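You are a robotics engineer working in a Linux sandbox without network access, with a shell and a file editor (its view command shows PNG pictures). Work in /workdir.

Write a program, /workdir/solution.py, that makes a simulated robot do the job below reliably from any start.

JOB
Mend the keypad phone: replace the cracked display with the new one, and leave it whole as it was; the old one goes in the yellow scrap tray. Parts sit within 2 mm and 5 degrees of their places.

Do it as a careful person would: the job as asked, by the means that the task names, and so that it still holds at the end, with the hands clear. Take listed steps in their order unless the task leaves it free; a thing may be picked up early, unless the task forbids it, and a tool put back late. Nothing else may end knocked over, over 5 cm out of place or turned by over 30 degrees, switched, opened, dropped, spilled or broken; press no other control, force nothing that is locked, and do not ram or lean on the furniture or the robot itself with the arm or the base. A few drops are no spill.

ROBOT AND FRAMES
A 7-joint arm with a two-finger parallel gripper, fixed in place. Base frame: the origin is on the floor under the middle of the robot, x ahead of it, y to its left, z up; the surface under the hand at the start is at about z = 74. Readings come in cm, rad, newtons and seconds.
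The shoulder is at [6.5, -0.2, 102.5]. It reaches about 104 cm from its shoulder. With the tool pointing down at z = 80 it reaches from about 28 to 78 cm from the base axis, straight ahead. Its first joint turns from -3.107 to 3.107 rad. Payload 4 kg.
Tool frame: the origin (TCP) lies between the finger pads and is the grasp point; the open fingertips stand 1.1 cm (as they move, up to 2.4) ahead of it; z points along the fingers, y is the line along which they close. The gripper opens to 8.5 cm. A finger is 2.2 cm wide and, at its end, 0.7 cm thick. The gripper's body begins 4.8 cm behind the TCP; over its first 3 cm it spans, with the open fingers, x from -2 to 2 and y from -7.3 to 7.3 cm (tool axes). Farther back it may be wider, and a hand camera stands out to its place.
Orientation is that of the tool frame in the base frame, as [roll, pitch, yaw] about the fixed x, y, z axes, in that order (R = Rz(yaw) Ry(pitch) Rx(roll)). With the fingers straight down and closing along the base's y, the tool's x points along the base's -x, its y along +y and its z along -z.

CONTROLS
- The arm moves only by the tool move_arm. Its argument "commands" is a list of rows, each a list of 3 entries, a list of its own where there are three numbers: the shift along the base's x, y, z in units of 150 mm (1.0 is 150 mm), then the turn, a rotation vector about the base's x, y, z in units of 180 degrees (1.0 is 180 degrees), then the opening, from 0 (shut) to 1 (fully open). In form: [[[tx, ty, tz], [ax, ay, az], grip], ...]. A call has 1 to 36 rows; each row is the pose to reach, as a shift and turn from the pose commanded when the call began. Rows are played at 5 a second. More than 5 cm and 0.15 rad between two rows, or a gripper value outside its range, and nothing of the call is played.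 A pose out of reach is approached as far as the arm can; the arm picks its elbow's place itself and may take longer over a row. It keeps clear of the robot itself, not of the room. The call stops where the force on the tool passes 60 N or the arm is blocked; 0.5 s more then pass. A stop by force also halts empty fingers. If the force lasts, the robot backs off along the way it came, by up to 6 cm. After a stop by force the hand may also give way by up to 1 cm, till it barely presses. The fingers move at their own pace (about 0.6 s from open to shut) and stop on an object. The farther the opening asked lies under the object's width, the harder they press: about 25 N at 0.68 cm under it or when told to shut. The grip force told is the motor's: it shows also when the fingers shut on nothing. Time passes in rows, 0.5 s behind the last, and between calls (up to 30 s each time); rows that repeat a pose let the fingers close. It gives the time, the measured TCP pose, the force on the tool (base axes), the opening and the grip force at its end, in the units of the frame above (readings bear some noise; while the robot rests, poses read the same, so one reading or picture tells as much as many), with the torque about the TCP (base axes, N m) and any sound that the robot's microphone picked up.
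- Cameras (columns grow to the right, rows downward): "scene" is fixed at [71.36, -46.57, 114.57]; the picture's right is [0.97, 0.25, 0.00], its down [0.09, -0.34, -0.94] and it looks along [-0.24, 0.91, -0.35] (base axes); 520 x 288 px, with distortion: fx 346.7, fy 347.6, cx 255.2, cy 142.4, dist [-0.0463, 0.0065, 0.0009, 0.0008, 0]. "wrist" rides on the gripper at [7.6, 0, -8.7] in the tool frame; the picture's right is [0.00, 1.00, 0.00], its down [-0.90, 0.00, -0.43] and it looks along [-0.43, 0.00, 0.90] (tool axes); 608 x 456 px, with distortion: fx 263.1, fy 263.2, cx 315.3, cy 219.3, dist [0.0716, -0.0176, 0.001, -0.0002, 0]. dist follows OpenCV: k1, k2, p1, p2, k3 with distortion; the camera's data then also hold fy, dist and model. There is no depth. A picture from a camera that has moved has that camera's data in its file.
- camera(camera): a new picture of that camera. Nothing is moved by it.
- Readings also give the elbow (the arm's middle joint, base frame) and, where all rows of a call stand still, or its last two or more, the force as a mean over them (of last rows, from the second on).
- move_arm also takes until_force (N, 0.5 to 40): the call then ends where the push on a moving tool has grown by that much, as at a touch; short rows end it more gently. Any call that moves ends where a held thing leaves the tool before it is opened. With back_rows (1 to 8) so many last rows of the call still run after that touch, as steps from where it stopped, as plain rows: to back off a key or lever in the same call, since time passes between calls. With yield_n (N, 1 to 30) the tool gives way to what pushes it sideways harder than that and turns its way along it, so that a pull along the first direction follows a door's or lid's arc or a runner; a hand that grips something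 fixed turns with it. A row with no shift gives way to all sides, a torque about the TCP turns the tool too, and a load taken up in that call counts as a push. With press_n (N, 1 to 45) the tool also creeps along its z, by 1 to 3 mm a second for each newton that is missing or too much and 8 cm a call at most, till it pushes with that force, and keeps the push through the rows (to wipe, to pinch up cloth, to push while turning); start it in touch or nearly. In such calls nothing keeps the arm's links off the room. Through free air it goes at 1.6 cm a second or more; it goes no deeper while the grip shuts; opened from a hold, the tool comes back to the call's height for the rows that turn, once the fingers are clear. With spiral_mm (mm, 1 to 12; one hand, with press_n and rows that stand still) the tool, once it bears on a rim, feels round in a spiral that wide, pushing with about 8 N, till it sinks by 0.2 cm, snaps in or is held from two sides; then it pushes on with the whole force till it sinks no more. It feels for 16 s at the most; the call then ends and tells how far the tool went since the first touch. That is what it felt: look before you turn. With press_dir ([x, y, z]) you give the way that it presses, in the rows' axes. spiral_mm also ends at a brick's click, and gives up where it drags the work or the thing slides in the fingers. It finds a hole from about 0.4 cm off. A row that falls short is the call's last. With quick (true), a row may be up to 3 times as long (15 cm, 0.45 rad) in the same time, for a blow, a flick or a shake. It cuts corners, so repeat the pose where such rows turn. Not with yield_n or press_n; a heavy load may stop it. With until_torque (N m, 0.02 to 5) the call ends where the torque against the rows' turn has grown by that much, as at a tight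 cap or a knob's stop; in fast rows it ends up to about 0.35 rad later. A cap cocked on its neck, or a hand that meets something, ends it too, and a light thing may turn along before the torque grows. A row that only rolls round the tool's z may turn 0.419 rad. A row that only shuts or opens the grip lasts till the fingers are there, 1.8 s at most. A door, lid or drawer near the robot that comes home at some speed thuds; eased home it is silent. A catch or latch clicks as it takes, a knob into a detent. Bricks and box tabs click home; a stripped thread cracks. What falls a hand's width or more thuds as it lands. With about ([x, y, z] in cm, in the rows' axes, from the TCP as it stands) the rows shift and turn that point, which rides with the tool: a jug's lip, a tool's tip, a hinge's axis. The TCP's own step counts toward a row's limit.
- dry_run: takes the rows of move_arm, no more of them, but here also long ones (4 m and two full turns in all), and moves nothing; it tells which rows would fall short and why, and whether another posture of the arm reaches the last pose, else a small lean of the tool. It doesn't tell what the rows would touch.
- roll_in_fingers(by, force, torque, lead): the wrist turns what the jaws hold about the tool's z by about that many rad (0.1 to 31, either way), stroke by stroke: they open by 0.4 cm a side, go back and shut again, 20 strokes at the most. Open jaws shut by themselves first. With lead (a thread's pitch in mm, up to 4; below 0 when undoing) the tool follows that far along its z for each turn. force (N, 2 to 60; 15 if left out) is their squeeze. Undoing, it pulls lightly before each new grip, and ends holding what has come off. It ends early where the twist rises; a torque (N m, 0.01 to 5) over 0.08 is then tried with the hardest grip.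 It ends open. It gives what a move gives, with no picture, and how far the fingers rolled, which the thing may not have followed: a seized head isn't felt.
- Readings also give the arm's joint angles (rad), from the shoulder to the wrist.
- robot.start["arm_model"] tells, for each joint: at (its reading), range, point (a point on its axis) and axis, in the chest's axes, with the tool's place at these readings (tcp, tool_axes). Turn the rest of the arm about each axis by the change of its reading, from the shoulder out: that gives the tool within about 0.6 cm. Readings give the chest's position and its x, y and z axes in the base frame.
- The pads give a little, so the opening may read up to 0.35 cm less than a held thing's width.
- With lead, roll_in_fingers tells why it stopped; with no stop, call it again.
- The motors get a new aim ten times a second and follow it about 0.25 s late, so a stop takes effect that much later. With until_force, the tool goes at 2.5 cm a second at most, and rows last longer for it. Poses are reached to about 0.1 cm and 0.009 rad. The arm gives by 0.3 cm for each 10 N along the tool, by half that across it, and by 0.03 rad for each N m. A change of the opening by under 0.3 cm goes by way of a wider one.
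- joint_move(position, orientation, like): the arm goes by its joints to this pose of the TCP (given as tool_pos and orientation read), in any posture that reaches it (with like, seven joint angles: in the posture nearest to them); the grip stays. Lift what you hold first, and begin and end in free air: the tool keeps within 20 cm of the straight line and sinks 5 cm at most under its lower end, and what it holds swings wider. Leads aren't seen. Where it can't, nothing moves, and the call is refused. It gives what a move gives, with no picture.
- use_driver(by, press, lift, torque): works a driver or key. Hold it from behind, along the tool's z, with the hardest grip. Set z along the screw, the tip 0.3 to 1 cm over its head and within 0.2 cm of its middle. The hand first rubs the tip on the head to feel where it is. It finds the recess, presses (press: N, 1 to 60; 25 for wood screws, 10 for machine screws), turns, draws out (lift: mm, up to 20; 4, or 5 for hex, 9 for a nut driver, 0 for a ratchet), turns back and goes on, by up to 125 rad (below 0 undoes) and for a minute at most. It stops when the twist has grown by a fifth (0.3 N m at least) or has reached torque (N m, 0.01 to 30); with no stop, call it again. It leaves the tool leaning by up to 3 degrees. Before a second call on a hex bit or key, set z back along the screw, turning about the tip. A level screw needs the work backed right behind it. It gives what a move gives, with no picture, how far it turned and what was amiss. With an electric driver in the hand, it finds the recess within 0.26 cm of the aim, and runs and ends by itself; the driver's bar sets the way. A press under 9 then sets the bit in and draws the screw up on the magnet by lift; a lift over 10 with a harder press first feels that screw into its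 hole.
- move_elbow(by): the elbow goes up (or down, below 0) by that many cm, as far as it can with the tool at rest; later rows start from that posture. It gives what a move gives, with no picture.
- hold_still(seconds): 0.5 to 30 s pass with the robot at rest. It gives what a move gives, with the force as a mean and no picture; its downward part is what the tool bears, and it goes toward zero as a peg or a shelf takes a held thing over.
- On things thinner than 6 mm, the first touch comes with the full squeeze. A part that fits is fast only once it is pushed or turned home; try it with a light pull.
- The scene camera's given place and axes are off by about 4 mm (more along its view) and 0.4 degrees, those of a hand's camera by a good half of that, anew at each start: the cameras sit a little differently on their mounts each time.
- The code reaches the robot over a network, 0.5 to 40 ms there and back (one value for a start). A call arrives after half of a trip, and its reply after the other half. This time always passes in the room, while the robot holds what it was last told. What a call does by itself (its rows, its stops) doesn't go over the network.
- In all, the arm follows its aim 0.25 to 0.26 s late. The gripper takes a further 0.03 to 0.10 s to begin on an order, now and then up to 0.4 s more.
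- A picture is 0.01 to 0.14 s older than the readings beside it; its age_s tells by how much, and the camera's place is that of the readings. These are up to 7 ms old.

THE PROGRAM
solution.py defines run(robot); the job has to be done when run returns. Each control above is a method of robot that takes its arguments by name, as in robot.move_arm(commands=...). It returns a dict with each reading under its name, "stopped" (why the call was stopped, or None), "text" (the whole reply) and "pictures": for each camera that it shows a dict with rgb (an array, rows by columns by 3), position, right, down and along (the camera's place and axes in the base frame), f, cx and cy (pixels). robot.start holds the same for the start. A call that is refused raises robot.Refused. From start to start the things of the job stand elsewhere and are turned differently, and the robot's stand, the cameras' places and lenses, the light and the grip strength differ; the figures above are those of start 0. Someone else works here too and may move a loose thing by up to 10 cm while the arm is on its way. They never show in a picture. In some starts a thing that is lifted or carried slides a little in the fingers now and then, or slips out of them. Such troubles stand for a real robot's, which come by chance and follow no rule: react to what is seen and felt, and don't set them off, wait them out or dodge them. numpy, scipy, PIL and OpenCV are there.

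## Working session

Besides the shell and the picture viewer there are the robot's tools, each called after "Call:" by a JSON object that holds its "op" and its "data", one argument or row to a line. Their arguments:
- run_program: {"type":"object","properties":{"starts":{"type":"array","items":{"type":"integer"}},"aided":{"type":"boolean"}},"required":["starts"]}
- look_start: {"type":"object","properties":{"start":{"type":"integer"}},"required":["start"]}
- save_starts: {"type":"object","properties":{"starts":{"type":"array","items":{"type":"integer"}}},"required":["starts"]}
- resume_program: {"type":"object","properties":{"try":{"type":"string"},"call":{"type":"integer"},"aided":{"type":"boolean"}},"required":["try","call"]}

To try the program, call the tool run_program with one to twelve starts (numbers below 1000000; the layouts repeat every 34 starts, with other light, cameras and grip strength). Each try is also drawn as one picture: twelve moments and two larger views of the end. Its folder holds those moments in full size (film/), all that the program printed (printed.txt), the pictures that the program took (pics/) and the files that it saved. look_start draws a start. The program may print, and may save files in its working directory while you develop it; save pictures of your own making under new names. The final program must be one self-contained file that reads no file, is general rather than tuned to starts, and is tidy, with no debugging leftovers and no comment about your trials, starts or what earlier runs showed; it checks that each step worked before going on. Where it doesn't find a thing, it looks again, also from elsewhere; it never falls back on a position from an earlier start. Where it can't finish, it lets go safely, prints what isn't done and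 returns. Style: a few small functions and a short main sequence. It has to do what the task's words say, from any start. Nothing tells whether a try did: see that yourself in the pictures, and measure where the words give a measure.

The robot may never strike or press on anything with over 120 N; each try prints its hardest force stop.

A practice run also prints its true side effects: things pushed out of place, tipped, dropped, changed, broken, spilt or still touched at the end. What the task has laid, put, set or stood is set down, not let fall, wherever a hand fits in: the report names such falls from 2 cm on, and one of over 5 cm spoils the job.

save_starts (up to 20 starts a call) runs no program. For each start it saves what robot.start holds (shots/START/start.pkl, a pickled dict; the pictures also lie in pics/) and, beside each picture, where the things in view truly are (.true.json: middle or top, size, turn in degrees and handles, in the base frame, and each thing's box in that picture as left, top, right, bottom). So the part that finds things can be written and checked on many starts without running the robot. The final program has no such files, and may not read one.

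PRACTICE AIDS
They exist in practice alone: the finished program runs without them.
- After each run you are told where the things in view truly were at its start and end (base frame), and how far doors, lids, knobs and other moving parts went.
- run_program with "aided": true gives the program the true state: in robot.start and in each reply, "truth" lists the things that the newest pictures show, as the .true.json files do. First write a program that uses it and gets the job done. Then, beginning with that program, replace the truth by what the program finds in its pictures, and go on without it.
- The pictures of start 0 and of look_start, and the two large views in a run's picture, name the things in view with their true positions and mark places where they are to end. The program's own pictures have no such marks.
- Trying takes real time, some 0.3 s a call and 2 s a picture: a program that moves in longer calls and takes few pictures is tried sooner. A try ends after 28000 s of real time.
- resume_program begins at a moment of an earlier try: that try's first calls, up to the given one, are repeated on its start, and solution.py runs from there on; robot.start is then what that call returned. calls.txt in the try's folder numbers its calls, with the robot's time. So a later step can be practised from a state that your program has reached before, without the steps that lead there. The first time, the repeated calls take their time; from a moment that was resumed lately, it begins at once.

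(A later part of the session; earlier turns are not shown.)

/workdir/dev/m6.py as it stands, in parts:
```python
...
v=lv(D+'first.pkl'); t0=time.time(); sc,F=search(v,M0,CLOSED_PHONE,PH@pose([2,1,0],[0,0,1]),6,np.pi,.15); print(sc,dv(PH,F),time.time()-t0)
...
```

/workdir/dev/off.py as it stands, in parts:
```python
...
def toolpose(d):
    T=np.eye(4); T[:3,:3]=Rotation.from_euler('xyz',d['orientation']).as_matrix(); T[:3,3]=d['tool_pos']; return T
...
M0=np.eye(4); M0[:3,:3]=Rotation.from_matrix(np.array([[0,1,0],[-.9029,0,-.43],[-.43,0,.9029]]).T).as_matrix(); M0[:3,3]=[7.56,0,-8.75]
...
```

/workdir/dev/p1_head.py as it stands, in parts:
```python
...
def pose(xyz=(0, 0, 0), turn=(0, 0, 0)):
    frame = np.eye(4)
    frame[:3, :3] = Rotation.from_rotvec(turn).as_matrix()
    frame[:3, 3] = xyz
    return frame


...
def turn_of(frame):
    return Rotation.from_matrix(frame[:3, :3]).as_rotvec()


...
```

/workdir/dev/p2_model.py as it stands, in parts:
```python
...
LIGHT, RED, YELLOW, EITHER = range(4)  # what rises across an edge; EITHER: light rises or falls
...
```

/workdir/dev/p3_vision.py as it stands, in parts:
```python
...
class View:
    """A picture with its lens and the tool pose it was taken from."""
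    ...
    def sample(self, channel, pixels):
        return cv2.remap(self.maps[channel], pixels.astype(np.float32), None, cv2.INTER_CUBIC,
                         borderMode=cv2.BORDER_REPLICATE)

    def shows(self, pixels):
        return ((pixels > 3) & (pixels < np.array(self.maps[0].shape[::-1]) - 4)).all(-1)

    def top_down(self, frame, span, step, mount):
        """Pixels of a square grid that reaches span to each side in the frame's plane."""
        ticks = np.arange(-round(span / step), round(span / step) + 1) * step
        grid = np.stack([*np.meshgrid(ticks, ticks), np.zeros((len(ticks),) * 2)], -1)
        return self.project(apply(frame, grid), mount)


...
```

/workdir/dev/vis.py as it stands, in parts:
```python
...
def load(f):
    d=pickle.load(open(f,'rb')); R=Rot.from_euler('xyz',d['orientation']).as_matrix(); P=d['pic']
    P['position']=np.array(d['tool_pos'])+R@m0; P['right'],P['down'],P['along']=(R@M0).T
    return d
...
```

```bash
cd /workdir; ls; ls dev runs; cat dev/p1_head.py dev/p2_model.py dev/p3_vision.py
```

```text
dev
lay.py
pics
runs
shots
solution.py
start0
dev:
corr14.npy
e1.py
e2.py
e3.py
e4.py
e5.py
e6.py
lib.py
m1.py
m2.py
m3.py
m4.py
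m5.py
m6.py
mont.py
off.py
p1_head.py
p2_model.py
p3_vision.py
vis.py

runs:
002_start1
004_start7
005_start7
006_start7
007_start7
008_start7
009_start14
"""Replace the cracked display of the clamped keypad phone.

Lengths are in cm, angles in rad, forces in N; poses are 4 x 4 matrices in the base frame.
A thing's own frame lies in the middle of its underside, with y toward the phone's earpiece.
Things are found by fitting their edges to pictures of the wrist camera.
"""
from dataclasses import dataclass

import cv2
import numpy as np
from numpy.linalg import inv, norm
from scipy.ndimage import gaussian_filter1d
from scipy.optimize import least_squares
from scipy.spatial.transform import Rotation


# ---------------------------------------------------------------- geometry

def pose(xyz=(0, 0, 0), turn=(0, 0, 0)):
    frame = np.eye(4)
    frame[:3, :3] = Rotation.from_rotvec(turn).as_matrix()
    frame[:3, 3] = xyz
    return frame


def apply(frame, points):
    return points @ frame[:3, :3].T + frame[:3, 3]


def turn_of(frame):
    return Rotation.from_matrix(frame[:3, :3]).as_rotvec()


def yaw_of(frame):
    return np.arctan2(frame[1, 0], frame[0, 0])


def level(frame, z=None):
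    """The same place and heading without tilt, at height z if that is given."""
    return pose([*frame[:2, 3], frame[2, 3] if z is None else z], [0, 0, yaw_of(frame)])


def raised(frame, by):
    return pose([0, 0, by]) @ frame


def apart(a, b):
    return norm(a[:2, 3] - b[:2, 3])


# ---------------------------------------------------------------- the things

LIGHT, RED, YELLOW, EITHER = range(4)  # what rises across an edge; EITHER: light rises or falls


def outline(half, y0, y1, z, channel, sign, x=0.0, trim=0.25, pitch=0.25):
    """Edge points of a rectangle as rows (x, y, z, nx, ny, channel); sign 1: higher outside."""
    def spread(a, b):
        return np.linspace(a + trim, b - trim, int((b - a - 2 * trim) / pitch) + 1) if b - a > 2 * trim else []
    sides = [(x + s * half, y, z, s * sign, 0, channel) for y in spread(y0, y1) for s in (-1, 1)]
    ends = [(x + u, y, z, 0, s * sign, channel) for u in spread(-half, half) for y, s in ((y0, -1), (y1, 1))]
    return sides + ends


@dataclass
class Part:
    name: str
    edges: np.ndarray
    width: float  # across which it is gripped
    height: float
    seat: tuple  # its place in the phone's frame
    tips: float  # height of the gripping fingertips over its underside
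    rails: float = 0.0  # finger gap at which the tips press its clips home; 0: no clips
    at: np.ndarray = None  # where it was last seen


SHELL = np.array(outline(1.673, 0.40, 4.675, 1.08, RED, 1) + outline(1.785, -4.96, -0.745, 1.1, RED, 1)
                 + outline(0.6, 5.17, 5.31, 1.1, RED, 1, trim=0.1, pitch=0.15))
SHELL_OUTSIDE = np.array(outline(2.5, -5.7, 5.7, 0.8, RED, -1, trim=0.6, pitch=0.6))
RETAINER = np.array(outline(2.12, -2.63, 2.63, 0.63, EITHER, 1) + outline(1.68, -2.21, 2.21, 0.62, EITHER, 1))
DISPLAY = np.array(outline(1.67, -1.95, 2.205, 0.3, LIGHT, 1, pitch=0.2)
                   + outline(1.2, -2.27, -2.07, 0.31, YELLOW, -1, pitch=0.2))
KEYS = [point for x in (-1.175, 0, 1.175) for y in -1.2 - 0.835 * np.arange(5)
        for point in outline(0.51, y - 0.335, y + 0.335, 4.47, LIGHT, -1, x, trim=0.2)]
JAW = [point for point in outline(1.72, 5.5, 6.97, 3.1, LIGHT, -1) if point[1] > 5.5]
CLAMP = np.array(KEYS + JAW + outline(5.33, -8.55, 8.55, 1.27, LIGHT, 1, trim=1, pitch=0.8))
CLOSED_PHONE = np.vstack([CLAMP, SHELL + [0, 0, 3.3, 0, 0, 0]])
TRAY = np.array(outline(6.5, -5.5, 5.5, 2.2, YELLOW, -1, trim=1, pitch=0.6))


# ---------------------------------------------------------------- vision

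class View:
    """A picture with its lens and the tool pose it was taken from."""

    def __init__(self, picture, tool):
        rgb = picture["rgb"].astype(np.float32) / 255
        light = rgb.mean(2)
        self.maps = [light, rgb[..., 0] - rgb[..., 1], rgb[..., 1] - rgb[..., 2], light]
        self.tool = tool
        self.focal = np.array([picture["f"], picture.get("fy", picture["f"])])
        self.centre = np.array([picture["cx"], picture["cy"]])
        self.dist = picture.get("dist", np.zeros(5))

    def project(self, points, mount):
        """Pixels of base points; far outside the picture for those out of the lens's field."""
        q = apply(inv(self.tool @ mount), points)
        depth = np.maximum(q[..., 2], 1e-3)
        x, y = np.clip(q[..., 0] / depth, -1.5, 1.5), np.clip(q[..., 1] / depth, -1.5, 1.5)
        k1, k2, p1, p2, k3 = self.dist
        r = x * x + y * y
        gain = 1 + r * (k1 + r * (k2 + r * k3))
        bent = np.stack([x * gain + 2 * p1 * x * y + p2 * (r + 2 * x * x),
                         y * gain + 2 * p2 * x * y + p1 * (r + 2 * y * y)], -1)
        return bent * self.focal + self.centre

    def sample(self, channel, pixels):
        return cv2.remap(self.maps[channel], pixels.astype(np.float32), None, cv2.INTER_CUBIC,
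                         borderMode=cv2.BORDER_REPLICATE)

    def shows(self, pixels):
        return ((pixels > 3) & (pixels < np.array(self.maps[0].shape[::-1]) - 4)).all(-1)

    def top_down(self, frame, span, step, mount):
        """Pixels of a square grid that reaches span to each side in the frame's plane."""
        ticks = np.arange(-round(span / step), round(span / step) + 1) * step
        grid = np.stack([*np.meshgrid(ticks, ticks), np.zeros((len(ticks),) * 2)], -1)
        return self.project(apply(frame, grid), mount)


def search(view, mount, edges, frame, span, swing, step):
    """Best (score, pose) for the edges in the frame's plane, within span and swing of it."""
    height = np.median(edges[:, 2])
    radius = norm(edges[:, :2], axis=1).max()
    pixels = view.top_down(frame @ pose([0, 0, height]), span + radius + 2 * step, step, mount)
    slopes = {}
    for channel in set(edges[:, 5].astype(int)):
        image = cv2.GaussianBlur(view.sample(channel, pixels), None, 0.8)
        gy, gx = np.gradient(image)
        weight = view.shows(pixels) / (np.hypot(gx, gy) + 0.025)
        slopes[channel] = gx * weight, gy * weight
    size, middle = 2 * round(span / step) + 1, len(pixels) // 2
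    first = middle - size // 2
    best = (-np.inf, frame)
    for yaw in np.linspace(-swing, swing, 2 * int(np.ceil(swing * radius / step / 1.5)) + 1):
        spin = pose(turn=[0, 0, yaw])[:2, :2]
        cells = np.rint(edges[:, :2] @ spin.T / step).astype(int) + first
        score = np.zeros((size, size), np.float32)
        for (col, row), (nx, ny), channel in zip(cells, (edges[:, 3:5] @ spin.T).tolist(), edges[:, 5]):
            gx, gy = (g[row:row + size, col:col + size] for g in slopes[int(channel)])
            along = nx * gx + ny * gy
            score += np.abs(along) if channel == EITHER else along
        row, col = np.unravel_index(score.argmax(), score.shape)
        if score[row, col] / len(edges) > best[0]:
            shift = [(col - size // 2) * step, (row - size // 2) * step, 0]
            best = (score[row, col] / len(edges), frame @ pose(shift, [0, 0, yaw]))
    return best


def find_edges(view, mount, edges, frame, reach):
    """For each edge point: the pixel of the nearest strong edge, its normal, and whether one is there."""
    here = view.project(apply(frame, edges[:, :3]), mount)
    tangent = np.c_[edges[:, 4], -edges[:, 3], np.zeros(len(edges))]
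    tangent = view.project(apply(frame, edges[:, :3] + 0.05 * tangent), mount) - here
    tangent /= norm(tangent, axis=1, keepdims=True) + 1e-9
    normal = np.c_[tangent[:, 1], -tangent[:, 0]]
    offsets = np.arange(-reach - 2, reach + 2.01, 0.25)
    profile = np.zeros((len(edges), len(offsets)))
    for channel in set(edges[:, 5].astype(int)):
        mine = edges[:, 5] == channel
        for side in (-1, 0, 1):
            pixels = (here + side * tangent)[:, None] + offsets[:, None] * normal[:, None]
            profile[mine] += view.sample(channel, pixels[mine]) / 3
    slope = gaussian_filter1d(profile, 2.4, axis=1, order=1, mode="nearest") * 4
    slope[edges[:, 5] == EITHER] = np.abs(slope[edges[:, 5] == EITHER])
    before, at, after, offsets = slope[:, :-2], slope[:, 1:-1], slope[:, 2:], offsets[1:-1]
    merit = np.where((at > before) & (at >= after) & (at > 0.008) & (abs(offsets) <= reach), at, 0)
    pick = np.arange(len(edges)), (np.sqrt(merit) * np.exp(-(offsets / reach) ** 2)).argmax(1)
    bend = np.minimum(before[pick] + after[pick] - 2 * at[pick], -1e-9)
    shift = offsets[pick[1]] + 0.125 * (before[pick] - after[pick]) / bend
    return here + shift[:, None] * normal, normal, (merit[pick] > 0) & view.shows(here)


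def fit(views, mount, edges, frame, slack, mount_slack=(0,) * 6, reaches=(4, 2.5, 1.5)):
    """Refine a pose (and the camera's mount) within the slacks: shifts and turns in own axes.

    Returns the pose, the mount and the share of the edge points that the pictures bear out.
    """
    slacks = np.array([*slack, *mount_slack], float)
    free = slacks > 0

    def unpack(values):
        change = np.zeros(12)
        change[free] = values * slacks[free]
        return frame @ pose(change[:3], change[3:6]), mount @ pose(change[6:9], change[9:])

    def misses(values):
        thing, camera = unpack(values)
        points = apply(thing, edges[:, :3])
        return np.concatenate([((view.project(points, camera) - pixels) * normal).sum(1)[seen]
                               for view, (pixels, normal, seen) in zip(views, found)])

    def cost(values):
        miss = misses(values) / 0.4
        return np.r_[np.sign(miss) * np.sqrt(np.log1p(miss ** 2)), values]

    values = np.zeros(free.sum())
    for reach in reaches:
        thing, camera = unpack(values)
        found = [find_edges(view, camera, edges, thing, reach) for view in views]
        values = least_squares(cost, values, max_nfev=20).x
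    return *unpack(values), np.sum(np.abs(misses(values)) < 0.8) / (len(edges) * len(views))
```

```bash
cd /workdir; cat dev/lib.py dev/off.py; cat dev/e6.py | head -80; cat dev/mont.py
```

```text
import numpy as np, cv2, pickle
from scipy.spatial.transform import Rotation as Rot

def rz(a): return Rot.from_euler('z',a).as_matrix()
DOWN=np.diag([-1.,1.,-1.])
class Arm:
    def __init__(s,robot):
        s.r=robot; s.last=robot.start; s.grip=min(1,s.last['finger_gap']/8.5); s.sync(); s.n=0
        s.truth={}
        s.note(s.last)
    def note(s,rep):
        for t in rep.get('truth',[]) or []:
            s.truth[t['name']]=t
    def sync(s):
        s.p=s.pos.copy(); s.R=s.rot.copy()
    @property
    def pos(s): return np.array(s.last['tool_pos'],float)
    @property
    def rot(s): return Rot.from_euler('xyz',s.last['orientation']).as_matrix()
    def rel(s,d=(0,0,0),w=(0,0,0),gap=None,step=4.0,hold=0,rstep=0.13,**kw):
        d=np.array(d,float); w=np.array(w,float)
        g=s.grip if gap is None else gap/8.5
        n=max(1,int(np.ceil(max(np.linalg.norm(d)/step,np.linalg.norm(w)/rstep))))
        n=min(n,36-hold)
        rows=[[(d*min(1,k/n)/15).tolist(),(w*min(1,k/n)/np.pi).tolist(),float(g)] for k in range(1,n+1+hold)]
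        s.last=s.r.move_arm(commands=rows,**kw); s.grip=g
        s.note(s.last)
        return s.last
    def go(s,p=None,R=None,gap=None,fine=False,**kw):
        p=s.pos if p is None else np.array(p,float); R=s.R if R is None else R
        s.R=R
        for k in range(4 if fine else 1):
            d=p-s.pos; w=Rot.from_matrix(R@s.rot.T).as_rotvec()
            if k and np.linalg.norm(d)<0.025 and np.linalg.norm(w)<0.002: break
            s.rel(d,w,gap,**kw)
            if 'out of reach' in s.last['text']: s.say('SHORT')
        return s.last
    def jm(s,p,R):
        h=np.arctan2(p[1],p[0]-6)
        s.last=s.r.joint_move(position=list(map(float,p)),orientation=Rot.from_matrix(R).as_euler('xyz').tolist(),like=[float(h),0.6,0,1.5,0,1.1,0.]); s.R=R; s.note(s.last)
    def pic(s,name=None,cam='wrist'):
        rep=s.r.camera(camera=cam); s.note(rep)
        P=rep['pictures'][cam]
        if name:
            pickle.dump(dict(pic=P,tool_pos=s.last['tool_pos'],orientation=s.last['orientation'],gap=s.last['finger_gap'],truth=rep.get('truth')),open(name+'.pkl','wb'))
            cv2.imwrite(name+'.png',P['rgb'][...,::-1])
        return P
    def say(s,tag=''):
        l=s.last
        ex=[x[:110] for x in l['text'].split('\n') if not x.startswith(('time_s','tool_pos','orient','contact_f','ft_t','finger_g','gripper_f','joint a','elbow','chest','joints allow','truth'))]
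        print(tag,'t',l['time_s'],l['tool_pos'],l['orientation'],'F',l['contact_force'],'T',l['ft_torque'],'gap',l['finger_gap'],'gf',l['gripper_force'],ex)
    def tr(s,*names):
        for n in names:
            t=s.truth.get(n); print('   TRUTH',n,t and (t['centre'],t['yaw'],t['tilt'],t['foot_top_z']))
def tip(g): return float(np.interp(g,[0,2,3.65,4.22,5.05,6,7.04,8.52],[2.38,2.43,2.30,2.23,2.09,1.90,1.64,1.09]))
def campose(target,dist,az,el):
    """tool pose so the wrist camera looks at target from dist; az heading of view, el angle below horizontal"""
    R=rz(az)@Rot.from_euler('y',-(np.arcsin(0.903)-el)).as_matrix()@DOWN
    al=R@np.array([-.43,0,.903])
    c=np.array(target)-al*dist
    return c-R@np.array([7.6,0,-8.7]),R
import pickle,sys
for f in ('p1_head.py','p2_model.py','p3_vision.py'): exec(open('/workdir/dev/'+f).read())
np.set_printoptions(precision=3,suppress=True,linewidth=200)
def toolpose(d):
    T=np.eye(4); T[:3,:3]=Rotation.from_euler('xyz',d['orientation']).as_matrix(); T[:3,3]=d['tool_pos']; return T
def lv(f):
    d=pickle.load(open(f,'rb')); v=View(d['pic'],toolpose(d)); v.truth={t['name']:t for t in d.get('truth') or []}; v.rgb=d['pic']['rgb']; v.gap=d['gap']; v.name=f.split('/')[-1][:-4]; return v
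M0=np.eye(4); M0[:3,:3]=Rotation.from_matrix(np.array([[0,1,0],[-.9029,0,-.43],[-.43,0,.9029]]).T).as_matrix(); M0[:3,3]=[7.56,0,-8.75]
def draw(v,mount,edges,T,z=3,pad=25):
    uv=v.project(apply(T,edges[:,:3]),mount); lo=np.maximum(uv.min(0)-pad,0).astype(int); hi=np.minimum(uv.max(0)+pad,[608,456]).astype(int)
    im=cv2.resize(np.ascontiguousarray(v.rgb[lo[1]:hi[1],lo[0]:hi[0],::-1]),None,fx=z,fy=z,interpolation=cv2.INTER_CUBIC)
    for p in (uv-lo+.5)*z-.5: cv2.circle(im,(int(round(p[0])),int(round(p[1]))),1,(0,255,0),-1)
    cv2.putText(im,v.name,(4,14),0,.5,(0,255,255))
    return im
def sheet(ims,n,out='/workdir/pics/a.png'):
    h=max(i.shape[0] for i in ims); w=max(i.shape[1] for i in ims)
    S=np.zeros((h*((len(ims)+n-1)//n),w*n,3),np.uint8)
    for k,i in enumerate(ims): S[h*(k//n):h*(k//n)+i.shape[0],w*(k%n):w*(k%n)+i.shape[1]]=i
    cv2.imwrite(out,S)
def run(robot):
    a=Arm(robot)
    T=a.truth
    F=rz(np.radians(-45))
    R=rz(np.radians(-135))@DOWN
    ph=np.array(T['red front shell']['centre']); ph[2]=0
    a.jm(ph+[0,0,90],R); a.pic('first')
    def views(c,tag,L):
        for i,(yaw,el,dist) in enumerate(L):
            p,Rv=campose(c,dist,np.radians(-135+yaw),np.radians(el))
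            p[2]=max(p[2],c[2]+2.6,81 if abs(yaw)>1 else 0)
            a.go(p,Rv,hold=1); a.pic(f'{tag}_{i}')
        a.go(np.r_[c[:2],86],R)
    L=[(0,64.5,22),(0,64.5,15),(0,90,13),(0,45,15),(45,64.5,16),(90,64.5,16),(90,45,15),(90,88,13),(-45,64.5,16),(-80,64.5,16)]
    L2=[(0,64.5,15),(0,90,11),(0,45,15),(90,64.5,15),(90,45,15),(90,90,11),(-60,64.5,16)]
    def take(name,y,w,z,tag):
        a.go(ph+F@[0,y,z+tip(w)+1.5],R,gap=w+1.0)
        a.go(ph+F@[0,y,z+tip(w)],R,step=0.5); a.pic(tag+'_open')
        a.rel(gap=0,hold=4); a.say(tag+' grip'); a.pic(tag+'_grip'); a.tr(name)
        a.rel([0,0,2.5],step=.3); a.say('up'); a.pic(tag+'_up'); a.tr(name)
    def put(name,x,y,z,w,tag):
        a.go(ph+F@[x,y,a.pos[2]],R); a.go(ph+F@[x,y,z+tip(w)+0.9],R); a.pic(tag+'_over')
        a.rel([0,0,-1.5],step=0.1,until_force=3)
        a.rel(gap=w+1,hold=3); a.say(tag+' open'); a.pic(tag+'_put'); a.tr(name)
        a.go(ph+F@[x,y,84],R,gap=8.5)
    views(ph+[0,0,78.2],'closed',L)
    take('red front shell',0,5.0,77.42,'sh')
    put('red front shell',11,0,74.1,5.0,'sh')
    views(ph+F@[11,0,75],'shell',L2)
    views(ph+F@[0,1,78.2],'ret',L2)
    take('display retainer',2.4,4.2,77.72,'rt')
    put('display retainer',19,0,74.1,4.2,'rt')
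    views(ph+F@[19,0,74.6],'retainer',L2)
    views(ph+F@[0,1,78.2],'old',L2)
    take('cracked display',2.4,3.6,77.72,'od')
    put('cracked display',39,0,74.4,3.6,'od')
    a.go(ph+F@[39,0,90],R); a.pic('tray')
    views(ph+F@[0,1,78.2],'bare',L2)
    views(np.array(T['new display']['centre']),'new',L2)
import sys
from PIL import Image
out,n,sc=sys.argv[1],int(sys.argv[2]),float(sys.argv[3]); fs=sys.argv[4:]
ims=[Image.open(f).convert('RGB') for f in fs]
w,h=int(max(i.width for i in ims)*sc),int(max(i.height for i in ims)*sc)
im=Image.new('RGB',(w*n,h*((len(ims)+n-1)//n)))
for k,i in enumerate(ims): im.paste(i.resize((int(i.width*sc),int(i.height*sc)),Image.LANCZOS),(w*(k%n),h*(k//n)))
im.save(out)
```

View /workdir/start0/pics/000_scene.png

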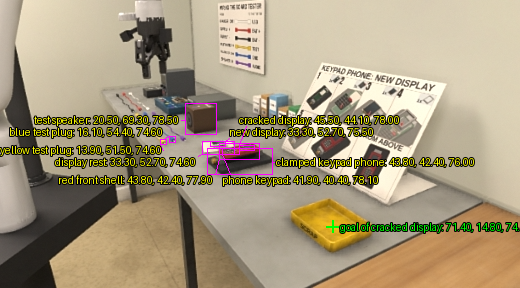

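View /workdir/start0/pics/000_wrist.png

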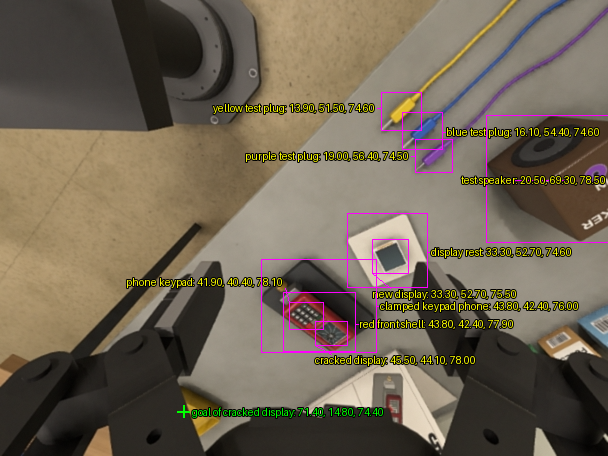

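```bash
cd /workdir; ls shots/3 shots/3/pics; python dev/mont.py pics/a.png 3 1.0 $(for s in 3 7 11 12 13 18 19 20 31 32 21 28; do echo shots/$s/pics/*scene.png; done); cat dev/m6.py; python - <<'E'
import pickle
d=pickle.load(open('/workdir/shots/3/start.pkl','rb'))
print(d.keys()); print({k:(v if k!='rgb' else v.shape) for k,v in d['pictures']['scene'].items()}); print(d['text'][:1500])
E
```

```text
shots/3:
pics
start.pkl

shots/3/pics:
000_scene.json
000_scene.png
000_scene.true.json
000_wrist.json
000_wrist.png
000_wrist.true.json
from off import *
import json,time
def camera_pose(p):
    T=np.eye(4); T[:3,:3]=np.c_[p['right'],p['down'],p['along']]; T[:3,3]=p['position']; return T
for s in range(34):
    d=pickle.load(open(f'../shots/{s}/start.pkl','rb')); p=d['pictures']['scene']
    T={t['name']:t for t in json.load(open(f'../shots/{s}/pics/000_scene.true.json'))['things']}
    t0=time.time()
    sc,F=search(View(p,camera_pose(p)),np.eye(4),SHELL_OUTSIDE,pose([6,0,77.3]),80,np.pi/2,0.6)
    print(s,round(sc,2),(F[:2,3]-T['red front shell']['centre'][:2]).round(1),round(np.degrees(yaw_of(F))),end=' | ')
print(time.time()-t0)
D='../runs/009_start14/'; c=np.load('corr14.npy'); M=M0@pose(c[:3],c[3:])
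PH=pose([40.305,45.962,74],[0,0,-np.pi/4])
def dv(A,B): X=inv(A)@B; return np.r_[X[:3,3],np.degrees(turn_of(X))]
cl=[lv(D+f'closed_{i}.pkl') for i in range(10)]
v=lv(D+'first.pkl'); t0=time.time(); sc,F=search(v,M0,CLOSED_PHONE,PH@pose([2,1,0],[0,0,1]),6,np.pi,.15); print(sc,dv(PH,F),time.time()-t0)
sc,F=search(v,M0,SHELL,PH@pose([2,1,3.3],[0,0,1]),6,np.pi,.15); print(sc,dv(PH,F),time.time()-t0)
for sel in ([0,1,5,9],[0,1,4,5,8,9],range(10)):
    vs=[cl[i] for i in sel]
    P,Mn,q=fit(vs,M0,SHELL+[0,0,3.3,0,0,0],PH@pose([.2,.1,0]),[1,1,0,0,0,.1],[.4,.4,.4,.01,.01,.01],reaches=(10,6,3))
    P,Mn,q=fit(vs,Mn,CLOSED_PHONE,P,[1,1,0,0,0,.1],[.4,.4,.4,.01,.01,.01],reaches=(2,1.5))
    print(q,dv(PH,P),dv(M,Mn))
M=Mn
for t in ('ret','old','bare'):
    for i in range(3):
        v=lv(D+f'{t}_{i}.pkl'); P,_,q=fit([v],M,CLAMP,PH@pose([.05,.05,0]),[1,1,0,0,0,.1]); print(t,i,round(q,2),dv(PH,P))
for t,E,seat in(('sh',SHELL,[0,0,3.3]),('rt',RETAINER,[0,2.4,3.59]),('od',DISPLAY,[0,2.4,3.82])):
    for k in('open','grip','up','over'):
        v=lv(D+f'{t}_{k}.pkl')
        G=PH@pose(seat) if k in('open','grip') else v.tool@H
        P,_,q=fit([v],M,E,G,[1,1,1,.2,.01,.02]); 
        if k=='grip': H=inv(v.tool)@G
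        print(t,k,round(q,2),dv(G,P))
dict_keys(['stopped', 'text', 'time_s', 'tool_pos', 'orientation', 'contact_force', 'ft_torque', 'finger_gap', 'gripper_force', 'joint angles', 'elbow', 'chest position', 'chest axes', 'pictures', 'arm_model'])
{'position': array([-33.5 ,  41.7 , 121.95]), 'right': array([-0.0154, -0.9999,  0.    ]), 'down': array([-0.3717,  0.0057, -0.9283]), 'along': array([ 0.9282, -0.0143, -0.3718]), 'f': 376.3, 'cx': 255.2, 'cy': 142.4, 'fy': 377.2, 'dist': array([-0.0463,  0.0065,  0.0009,  0.0008,  0.    ]), 'model': 'radial', 'age_s': 0.086, 'rgb': (288, 520, 3)}
time_s: 0.0
tool_pos: [41.55, 19.69, 103.25]
orientation: [-3.141, 0.0, 3.142]
contact_force: [-0.2, -0.1, 0.3]
ft_torque: [0.01, 0.05, 0.0]
finger_gap: 8.54
gripper_force: 0.0
joint angles: [0.012, 0.321, -0.665, 1.592, 0.204, 1.299, 2.435]
elbow: [19.02, -0.56, 142.35]
chest position: [0.01, -0.01, 102.46]
chest axes: [[1.0, 0.0002, 0.0], [-0.0002, 1.0, 0.0], [0.0, 0.0, 1.0]]
```

View /workdir/pics/a.png

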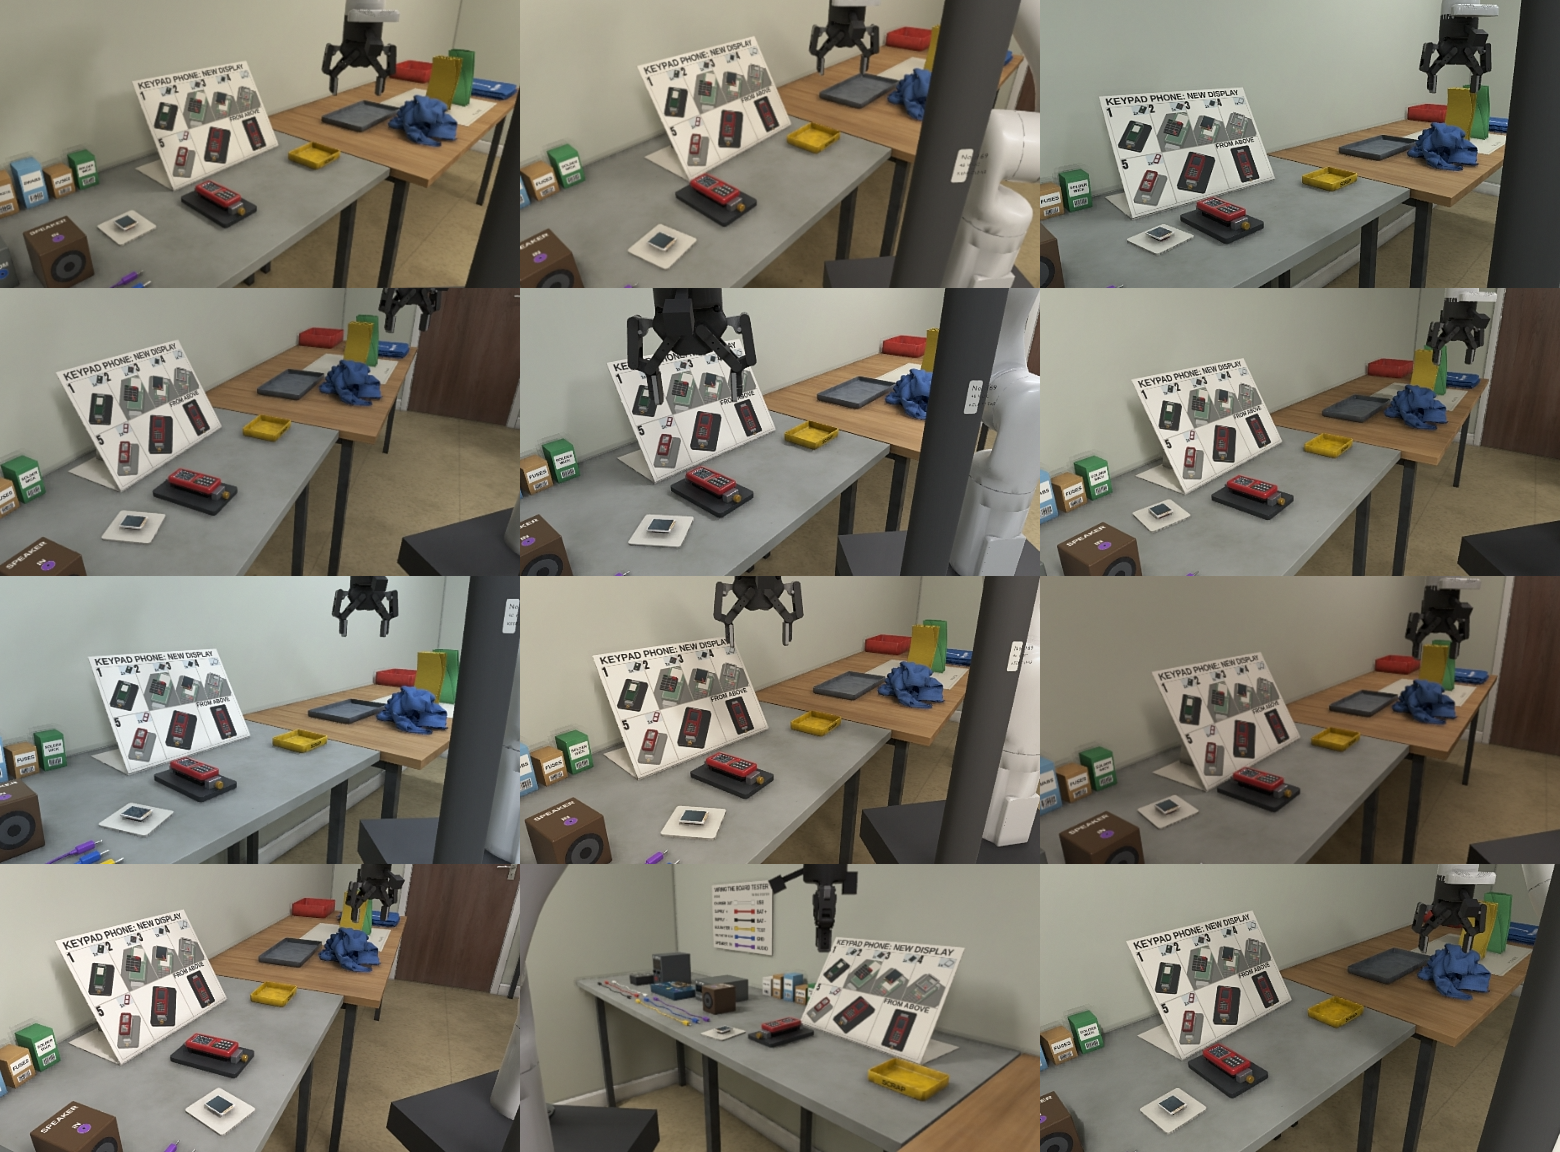

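```bash
cd /workdir/dev; grep -h -o "heard[^']*" ../runs/00[5-9]*/printed.txt | sort | uniq -c; grep -h -o "stopped[^']*'" ../runs/00*/printed.txt | sort | uniq -c | head; cat > m7.py <<'E'
from off import *
import json,time
def camera_pose(p):
    T=np.eye(4); T[:3,:3]=np.c_[p['right'],p['down'],p['along']]; T[:3,3]=p['position']; return T
def dv(A,B): X=inv(A)@B; return np.r_[X[:3,3],np.degrees(turn_of(X))]
def patches(view,mount,channel,z):
    step=0.5
    plane=pose([6,0,z]); pixels=view.top_down(plane,85,step,mount)
    mask=(view.sample(channel,pixels)>0.8*view.sample(LIGHT,pixels)+0.03)&view.shows(pixels)
    n,_,stats,mid=cv2.connectedComponentsWithStats(cv2.morphologyEx(mask.astype(np.uint8),cv2.MORPH_CLOSE,np.ones((5,5))))
    out=[]
    for k in 1+np.argsort(-stats[1:,4]):
        p=mid[k]*step-85
        if norm(p)<85: out.append((stats[k,4]*step**2,p+[6,0]))
    return out
for s in range(34):
    d=pickle.load(open(f'../shots/{s}/start.pkl','rb')); p=d['pictures']['scene']
    T={t['name']:t for t in json.load(open(f'../shots/{s}/pics/000_scene.true.json'))['things']}
    v=View(p,camera_pose(p)); c=np.array(T['red front shell']['centre'][:2])
    print(s,[(round(a),(q-c).round().tolist()) for a,q in patches(v,np.eye(4),RED,77.8)[:2]],[(round(a),(q-c-[27.6,-27.6]).round().tolist()) for a,q in patches(v,np.eye(4),YELLOW,75.2)[:2]], dv(M0,inv(toolpose(d))@camera_pose(d['pictures']['wrist'])).round(2))
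print(d['arm_model']); print(list(T)); print(T['new display'])
E
python m7.py
```

```text
      5 heard: pop
      2 heard: snap
      4 stopped in row 10: the force on the tool changed by as much as was asked; the commanded pose now lies on the row'
      2 stopped in row 11: the force on the tool changed by as much as was asked; the commanded pose now lies on the r'
      2 stopped in row 11: the force on the tool changed by as much as was asked; the commanded pose now lies on the row'
      2 stopped in row 12: the force on the tool changed by as much as was asked; the commanded pose now lies on the row'
      2 stopped in row 14: the force on the tool changed by as much as was asked; the commanded pose now lies on the row'
      2 stopped in row 17: the force on the tool changed by as much as was asked; the commanded pose now lies on the row'
      2 stopped in row 21: the force on the tool changed by as much as was asked; the commanded pose now lies on the row'
      2 stopped in row 8: the force on the tool changed by as much as was asked; the commanded pose now lies on the row'
      1 stopped in row 9: the force on the tool changed by as much as was asked; the commanded pose now lies on the ro'
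0 [(44, [0.0, -2.0]), (2, [25.0, 13.0])] [(167, [-1.0, 1.0])] [ 0.04  0.14  0.09  0.   -0.04  0.05]
1 [(32, [1.0, -1.0])] [(166, [0.0, 1.0])] [-0.06  0.08  0.06 -0.06  0.07 -0.01]
2 [(28, [-3.0, 1.0]), (3, [1.0, -1.0])] [(80, [0.0, 0.0])] [-0.    0.18  0.04 -0.02 -0.02  0.01]
3 [(25, [-1.0, 0.0]), (1, [3.0, -1.0])] [(162, [2.0, -0.0])] [-0.22  0.03  0.    0.01  0.09 -0.01]
4 [(26, [-3.0, 1.0]), (2, [0.0, -1.0])] [(43, [3.0, -1.0]), (16, [-6.0, 4.0])] [ 0.14 -0.04 -0.01  0.02 -0.09 -0.19]
5 [(35, [1.0, -1.0]), (0, [34.0, -2.0])] [(160, [-1.0, 1.0])] [0.17 0.01 0.02 0.03 0.05 0.04]
6 [(22, [-0.0, -2.0])] [(154, [-0.0, 1.0])] [-0.15 -0.02  0.   -0.06  0.05  0.11]
7 [(28, [-3.0, 1.0]), (3, [1.0, -1.0])] [(164, [0.0, 1.0])] [ 0.2  -0.05 -0.05  0.04  0.04  0.12]
8 [(36, [2.0, -2.0])] [(153, [-0.0, 0.0])] [-0.13  0.09  0.04  0.06  0.12  0.04]
9 [(36, [1.0, -1.0])] [(168, [-0.0, 1.0])] [-0.13  0.11  0.03  0.06  0.   -0.13]
10 [(36, [-2.0, 0.0]), (1, [2.0, -2.0])] [(117, [-0.0, -1.0]), (3, [-59.0, 37.0])] [-0.19  0.01  0.    0.03 -0.    0.07]
11 [(24, [-3.0, -1.0]), (0, [1.0, -2.0])] [(167, [-1.0, -1.0])] [-0.    0.1   0.06 -0.18  0.03 -0.01]
12 [(28, [-1.0, -1.0]), (2, [3.0, -2.0])] [(126, [3.0, -2.0])] [-0.15 -0.07 -0.09 -0.03  0.06  0.22]
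13 [(22, [-2.0, 1.0]), (2, [31.0, 4.0])] [(103, [2.0, 0.0]), (2, [2.0, 0.0])] [-0.05  0.12  0.08  0.06 -0.07  0.06]
14 [(33, [0.0, -3.0])] [(158, [-0.0, 0.0]), (0, [-38.0, -35.0])] [-0.04  0.15  0.1  -0.01  0.14 -0.04]
15 [(47, [0.0, 0.0]), (9, [28.0, 9.0])] [(164, [-0.0, 1.0]), (0, [-57.0, 37.0])] [ 0.18  0.   -0.01 -0.14  0.01 -0.03]
16 [(47, [1.0, -1.0]), (0, [32.0, -2.0])] [(167, [-0.0, 1.0])] [-0.18  0.09 -0.    0.02 -0.02  0.01]
17 [(38, [-1.0, 1.0]), (1, [3.0, -2.0])] [(77, [4.0, -1.0])] [ 0.03 -0.18 -0.12  0.03  0.03 -0.03]
18 [(37, [-0.0, -0.0]), (3, [3.0, -2.0])] [(180, [2.0, -1.0])] [ 0.11 -0.11 -0.03 -0.03  0.    0.06]
19 [(28, [-1.0, 0.0]), (0, [4.0, -0.0])] [(145, [4.0, -0.0])] [ 0.15 -0.    0.01  0.02 -0.09 -0.08]
20 [(38, [-2.0, -0.0]), (4, [26.0, 8.0])] [(182, [0.0, -1.0])] [ 0.12  0.1   0.04 -0.02 -0.14  0.03]
21 [(36, [-0.0, 2.0])] [(176, [0.0, 3.0])] [-0.15  0.01  0.04 -0.06  0.02 -0.  ]
22 [(29, [-3.0, 0.0]), (2, [1.0, -1.0])] [(85, [1.0, 0.0])] [-0.08 -0.14 -0.06 -0.15  0.09 -0.02]
23 [(38, [2.0, -2.0])] [(160, [0.0, 0.0])] [-0.04  0.12  0.05  0.06  0.04  0.09]
24 [(36, [1.0, -2.0]), (2, [34.0, 0.0])] [(173, [0.0, 0.0])] [ 0.09 -0.16 -0.1  -0.03  0.14  0.04]
25 [(30, [2.0, -3.0]), (0, [36.0, -5.0])] [(166, [1.0, -0.0])] [-0.05  0.13  0.05 -0.   -0.09  0.01]
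26 [(37, [1.0, -3.0])] [(149, [0.0, 1.0])] [-0.    0.11  0.07 -0.07 -0.01  0.17]
27 [(32, [1.0, -3.0]), (0, [17.0, 10.0])] [(156, [-0.0, -0.0]), (0, [-56.0, 34.0])] [ 0.19  0.05 -0.01  0.04  0.08 -0.07]
28 [(37, [-2.0, -0.0]), (0, [17.0, 11.0])] [(170, [0.0, -0.0])] [ 0.1   0.14  0.06 -0.1  -0.    0.01]
29 [(32, [2.0, -2.0]), (0, [29.0, 2.0])] [(165, [0.0, -0.0])] [ 0.2  -0.05 -0.01 -0.05 -0.05  0.01]
30 [(36, [-1.0, 2.0]), (2, [29.0, 4.0])] [(104, [2.0, 0.0])] [ 0.12  0.15  0.08 -0.04  0.09 -0.18]
31 [(30, [-3.0, 1.0]), (2, [1.0, -1.0])] [(102, [0.0, 1.0])] [-0.17  0.01  0.   -0.03 -0.02  0.06]
32 [(40, [1.0, 1.0])] [(120, [4.0, -0.0])] [-0.18  0.05  0.   -0.01 -0.   -0.03]
33 [(30, [1.0, -2.0]), (1, [-57.0, 37.0])] [(161, [0.0, 0.0])] [-0.14 -0.1  -0.04 -0.02 -0.04  0.  ]
{'at': [1.20847, 0.28571, 0.07208, 1.36886, -0.02042, 1.48737, 2.00416], 'range': [[-3.05433, 3.05433], [-2.19911, 2.19911], [-3.05433, 3.05433], [0.03491, 2.53073], [-3.05433, 3.05433], [-2.04204, 2.04204], [-3.05433, 3.05433]], 'point': [[6.0, 0.0, -12.84], [6.5, -0.19, 0.0], [9.2, 5.13, 20.19], [10.72, 10.94, 40.36], [18.86, 30.05, 38.62], [23.28, 39.64, 37.74], [23.26, 39.66, 20.99]], 'axis': [[0.0, 0.0, 1.0], [-0.9351, 0.3545, 0.0], [-0.0999, -0.2635, -0.9595], [-0.9081, 0.4182, -0.0203], [-0.4184, -0.9045, 0.083], [-0.9076, 0.4198, 0.0001], [0.0, -0.0003, 1.0]], 'slides': [False, False, False, False, False, False, False], 'tcp': [23.26, 39.66, 6.79], 'tool_axes': [[-1.0, -0.0001, 0.0], [-0.0001, 1.0, 0.0003], [0.0, 0.0003, -1.0]]}
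['new display', 'phone keypad', 'red front shell', 'cracked display', 'scrap', 'clamped keypad phone', 'purple test plug', 'yellow test plug', 'blue test plug', 'display rest', 'test speaker']
{'name': 'new display', 'centre': [36.8, 53.3, 75.5], 'size': [3.6, 4.6, 0.3], 'yaw': -37.0, 'tilt': 0, 'foot_top_z': [75.3, 75.6], 'box': [220, 136, 238, 144]}
```

```bash
cd /workdir; python dev/mont.py pics/a.png 3 0.85 runs/009_start14/{sh_up,rt_up,od_up,od_over,new_0,old_0}.png; grep -h "mean\|force" runs/007_start7/printed.txt | head -5 | cut -c1-400
```

```text
nd grip t 87.9 [22.98, 51.75, 77.45] [-3.137, 0.002, 0.996] F [-0.6, 0.2, 0.0] T [0.01, 0.04, 0.0] gap 3.57 gf 26.3 ['mean force: [-0.06, -0.21, 0.09]']
nd step t 92.4 [38.5, 44.25, 81.23] [3.142, 0.004, 0.785] F [0.3, 0.2, -0.3] T [0.0, 0.0, 0.0] gap 3.57 gf 26.7 ['mean force: [-0.07, -0.09, -0.2]']
nd step t 93.6 [38.5, 44.25, 81.13] [3.142, 0.004, 0.785] F [0.2, 0.3, -1.1] T [0.01, -0.01, -0.01] gap 3.57 gf 26.7 ['mean force: [0.2, 0.38, -0.25]']
nd step t 94.7 [38.49, 44.23, 81.0] [3.142, 0.004, 0.785] F [-0.5, 0.1, 0.0] T [0.02, -0.03, -0.04] gap 3.57 gf 26.2 ['mean force: [-0.05, 0.42, 0.04]']
nd step t 95.8 [38.48, 44.22, 80.92] [3.142, 0.004, 0.785] F [-0.9, -0.3, 0.1] T [0.02, -0.02, -0.02] gap 3.57 gf 26.7 ['mean force: [0.1, 0.21, 0.05]']
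```

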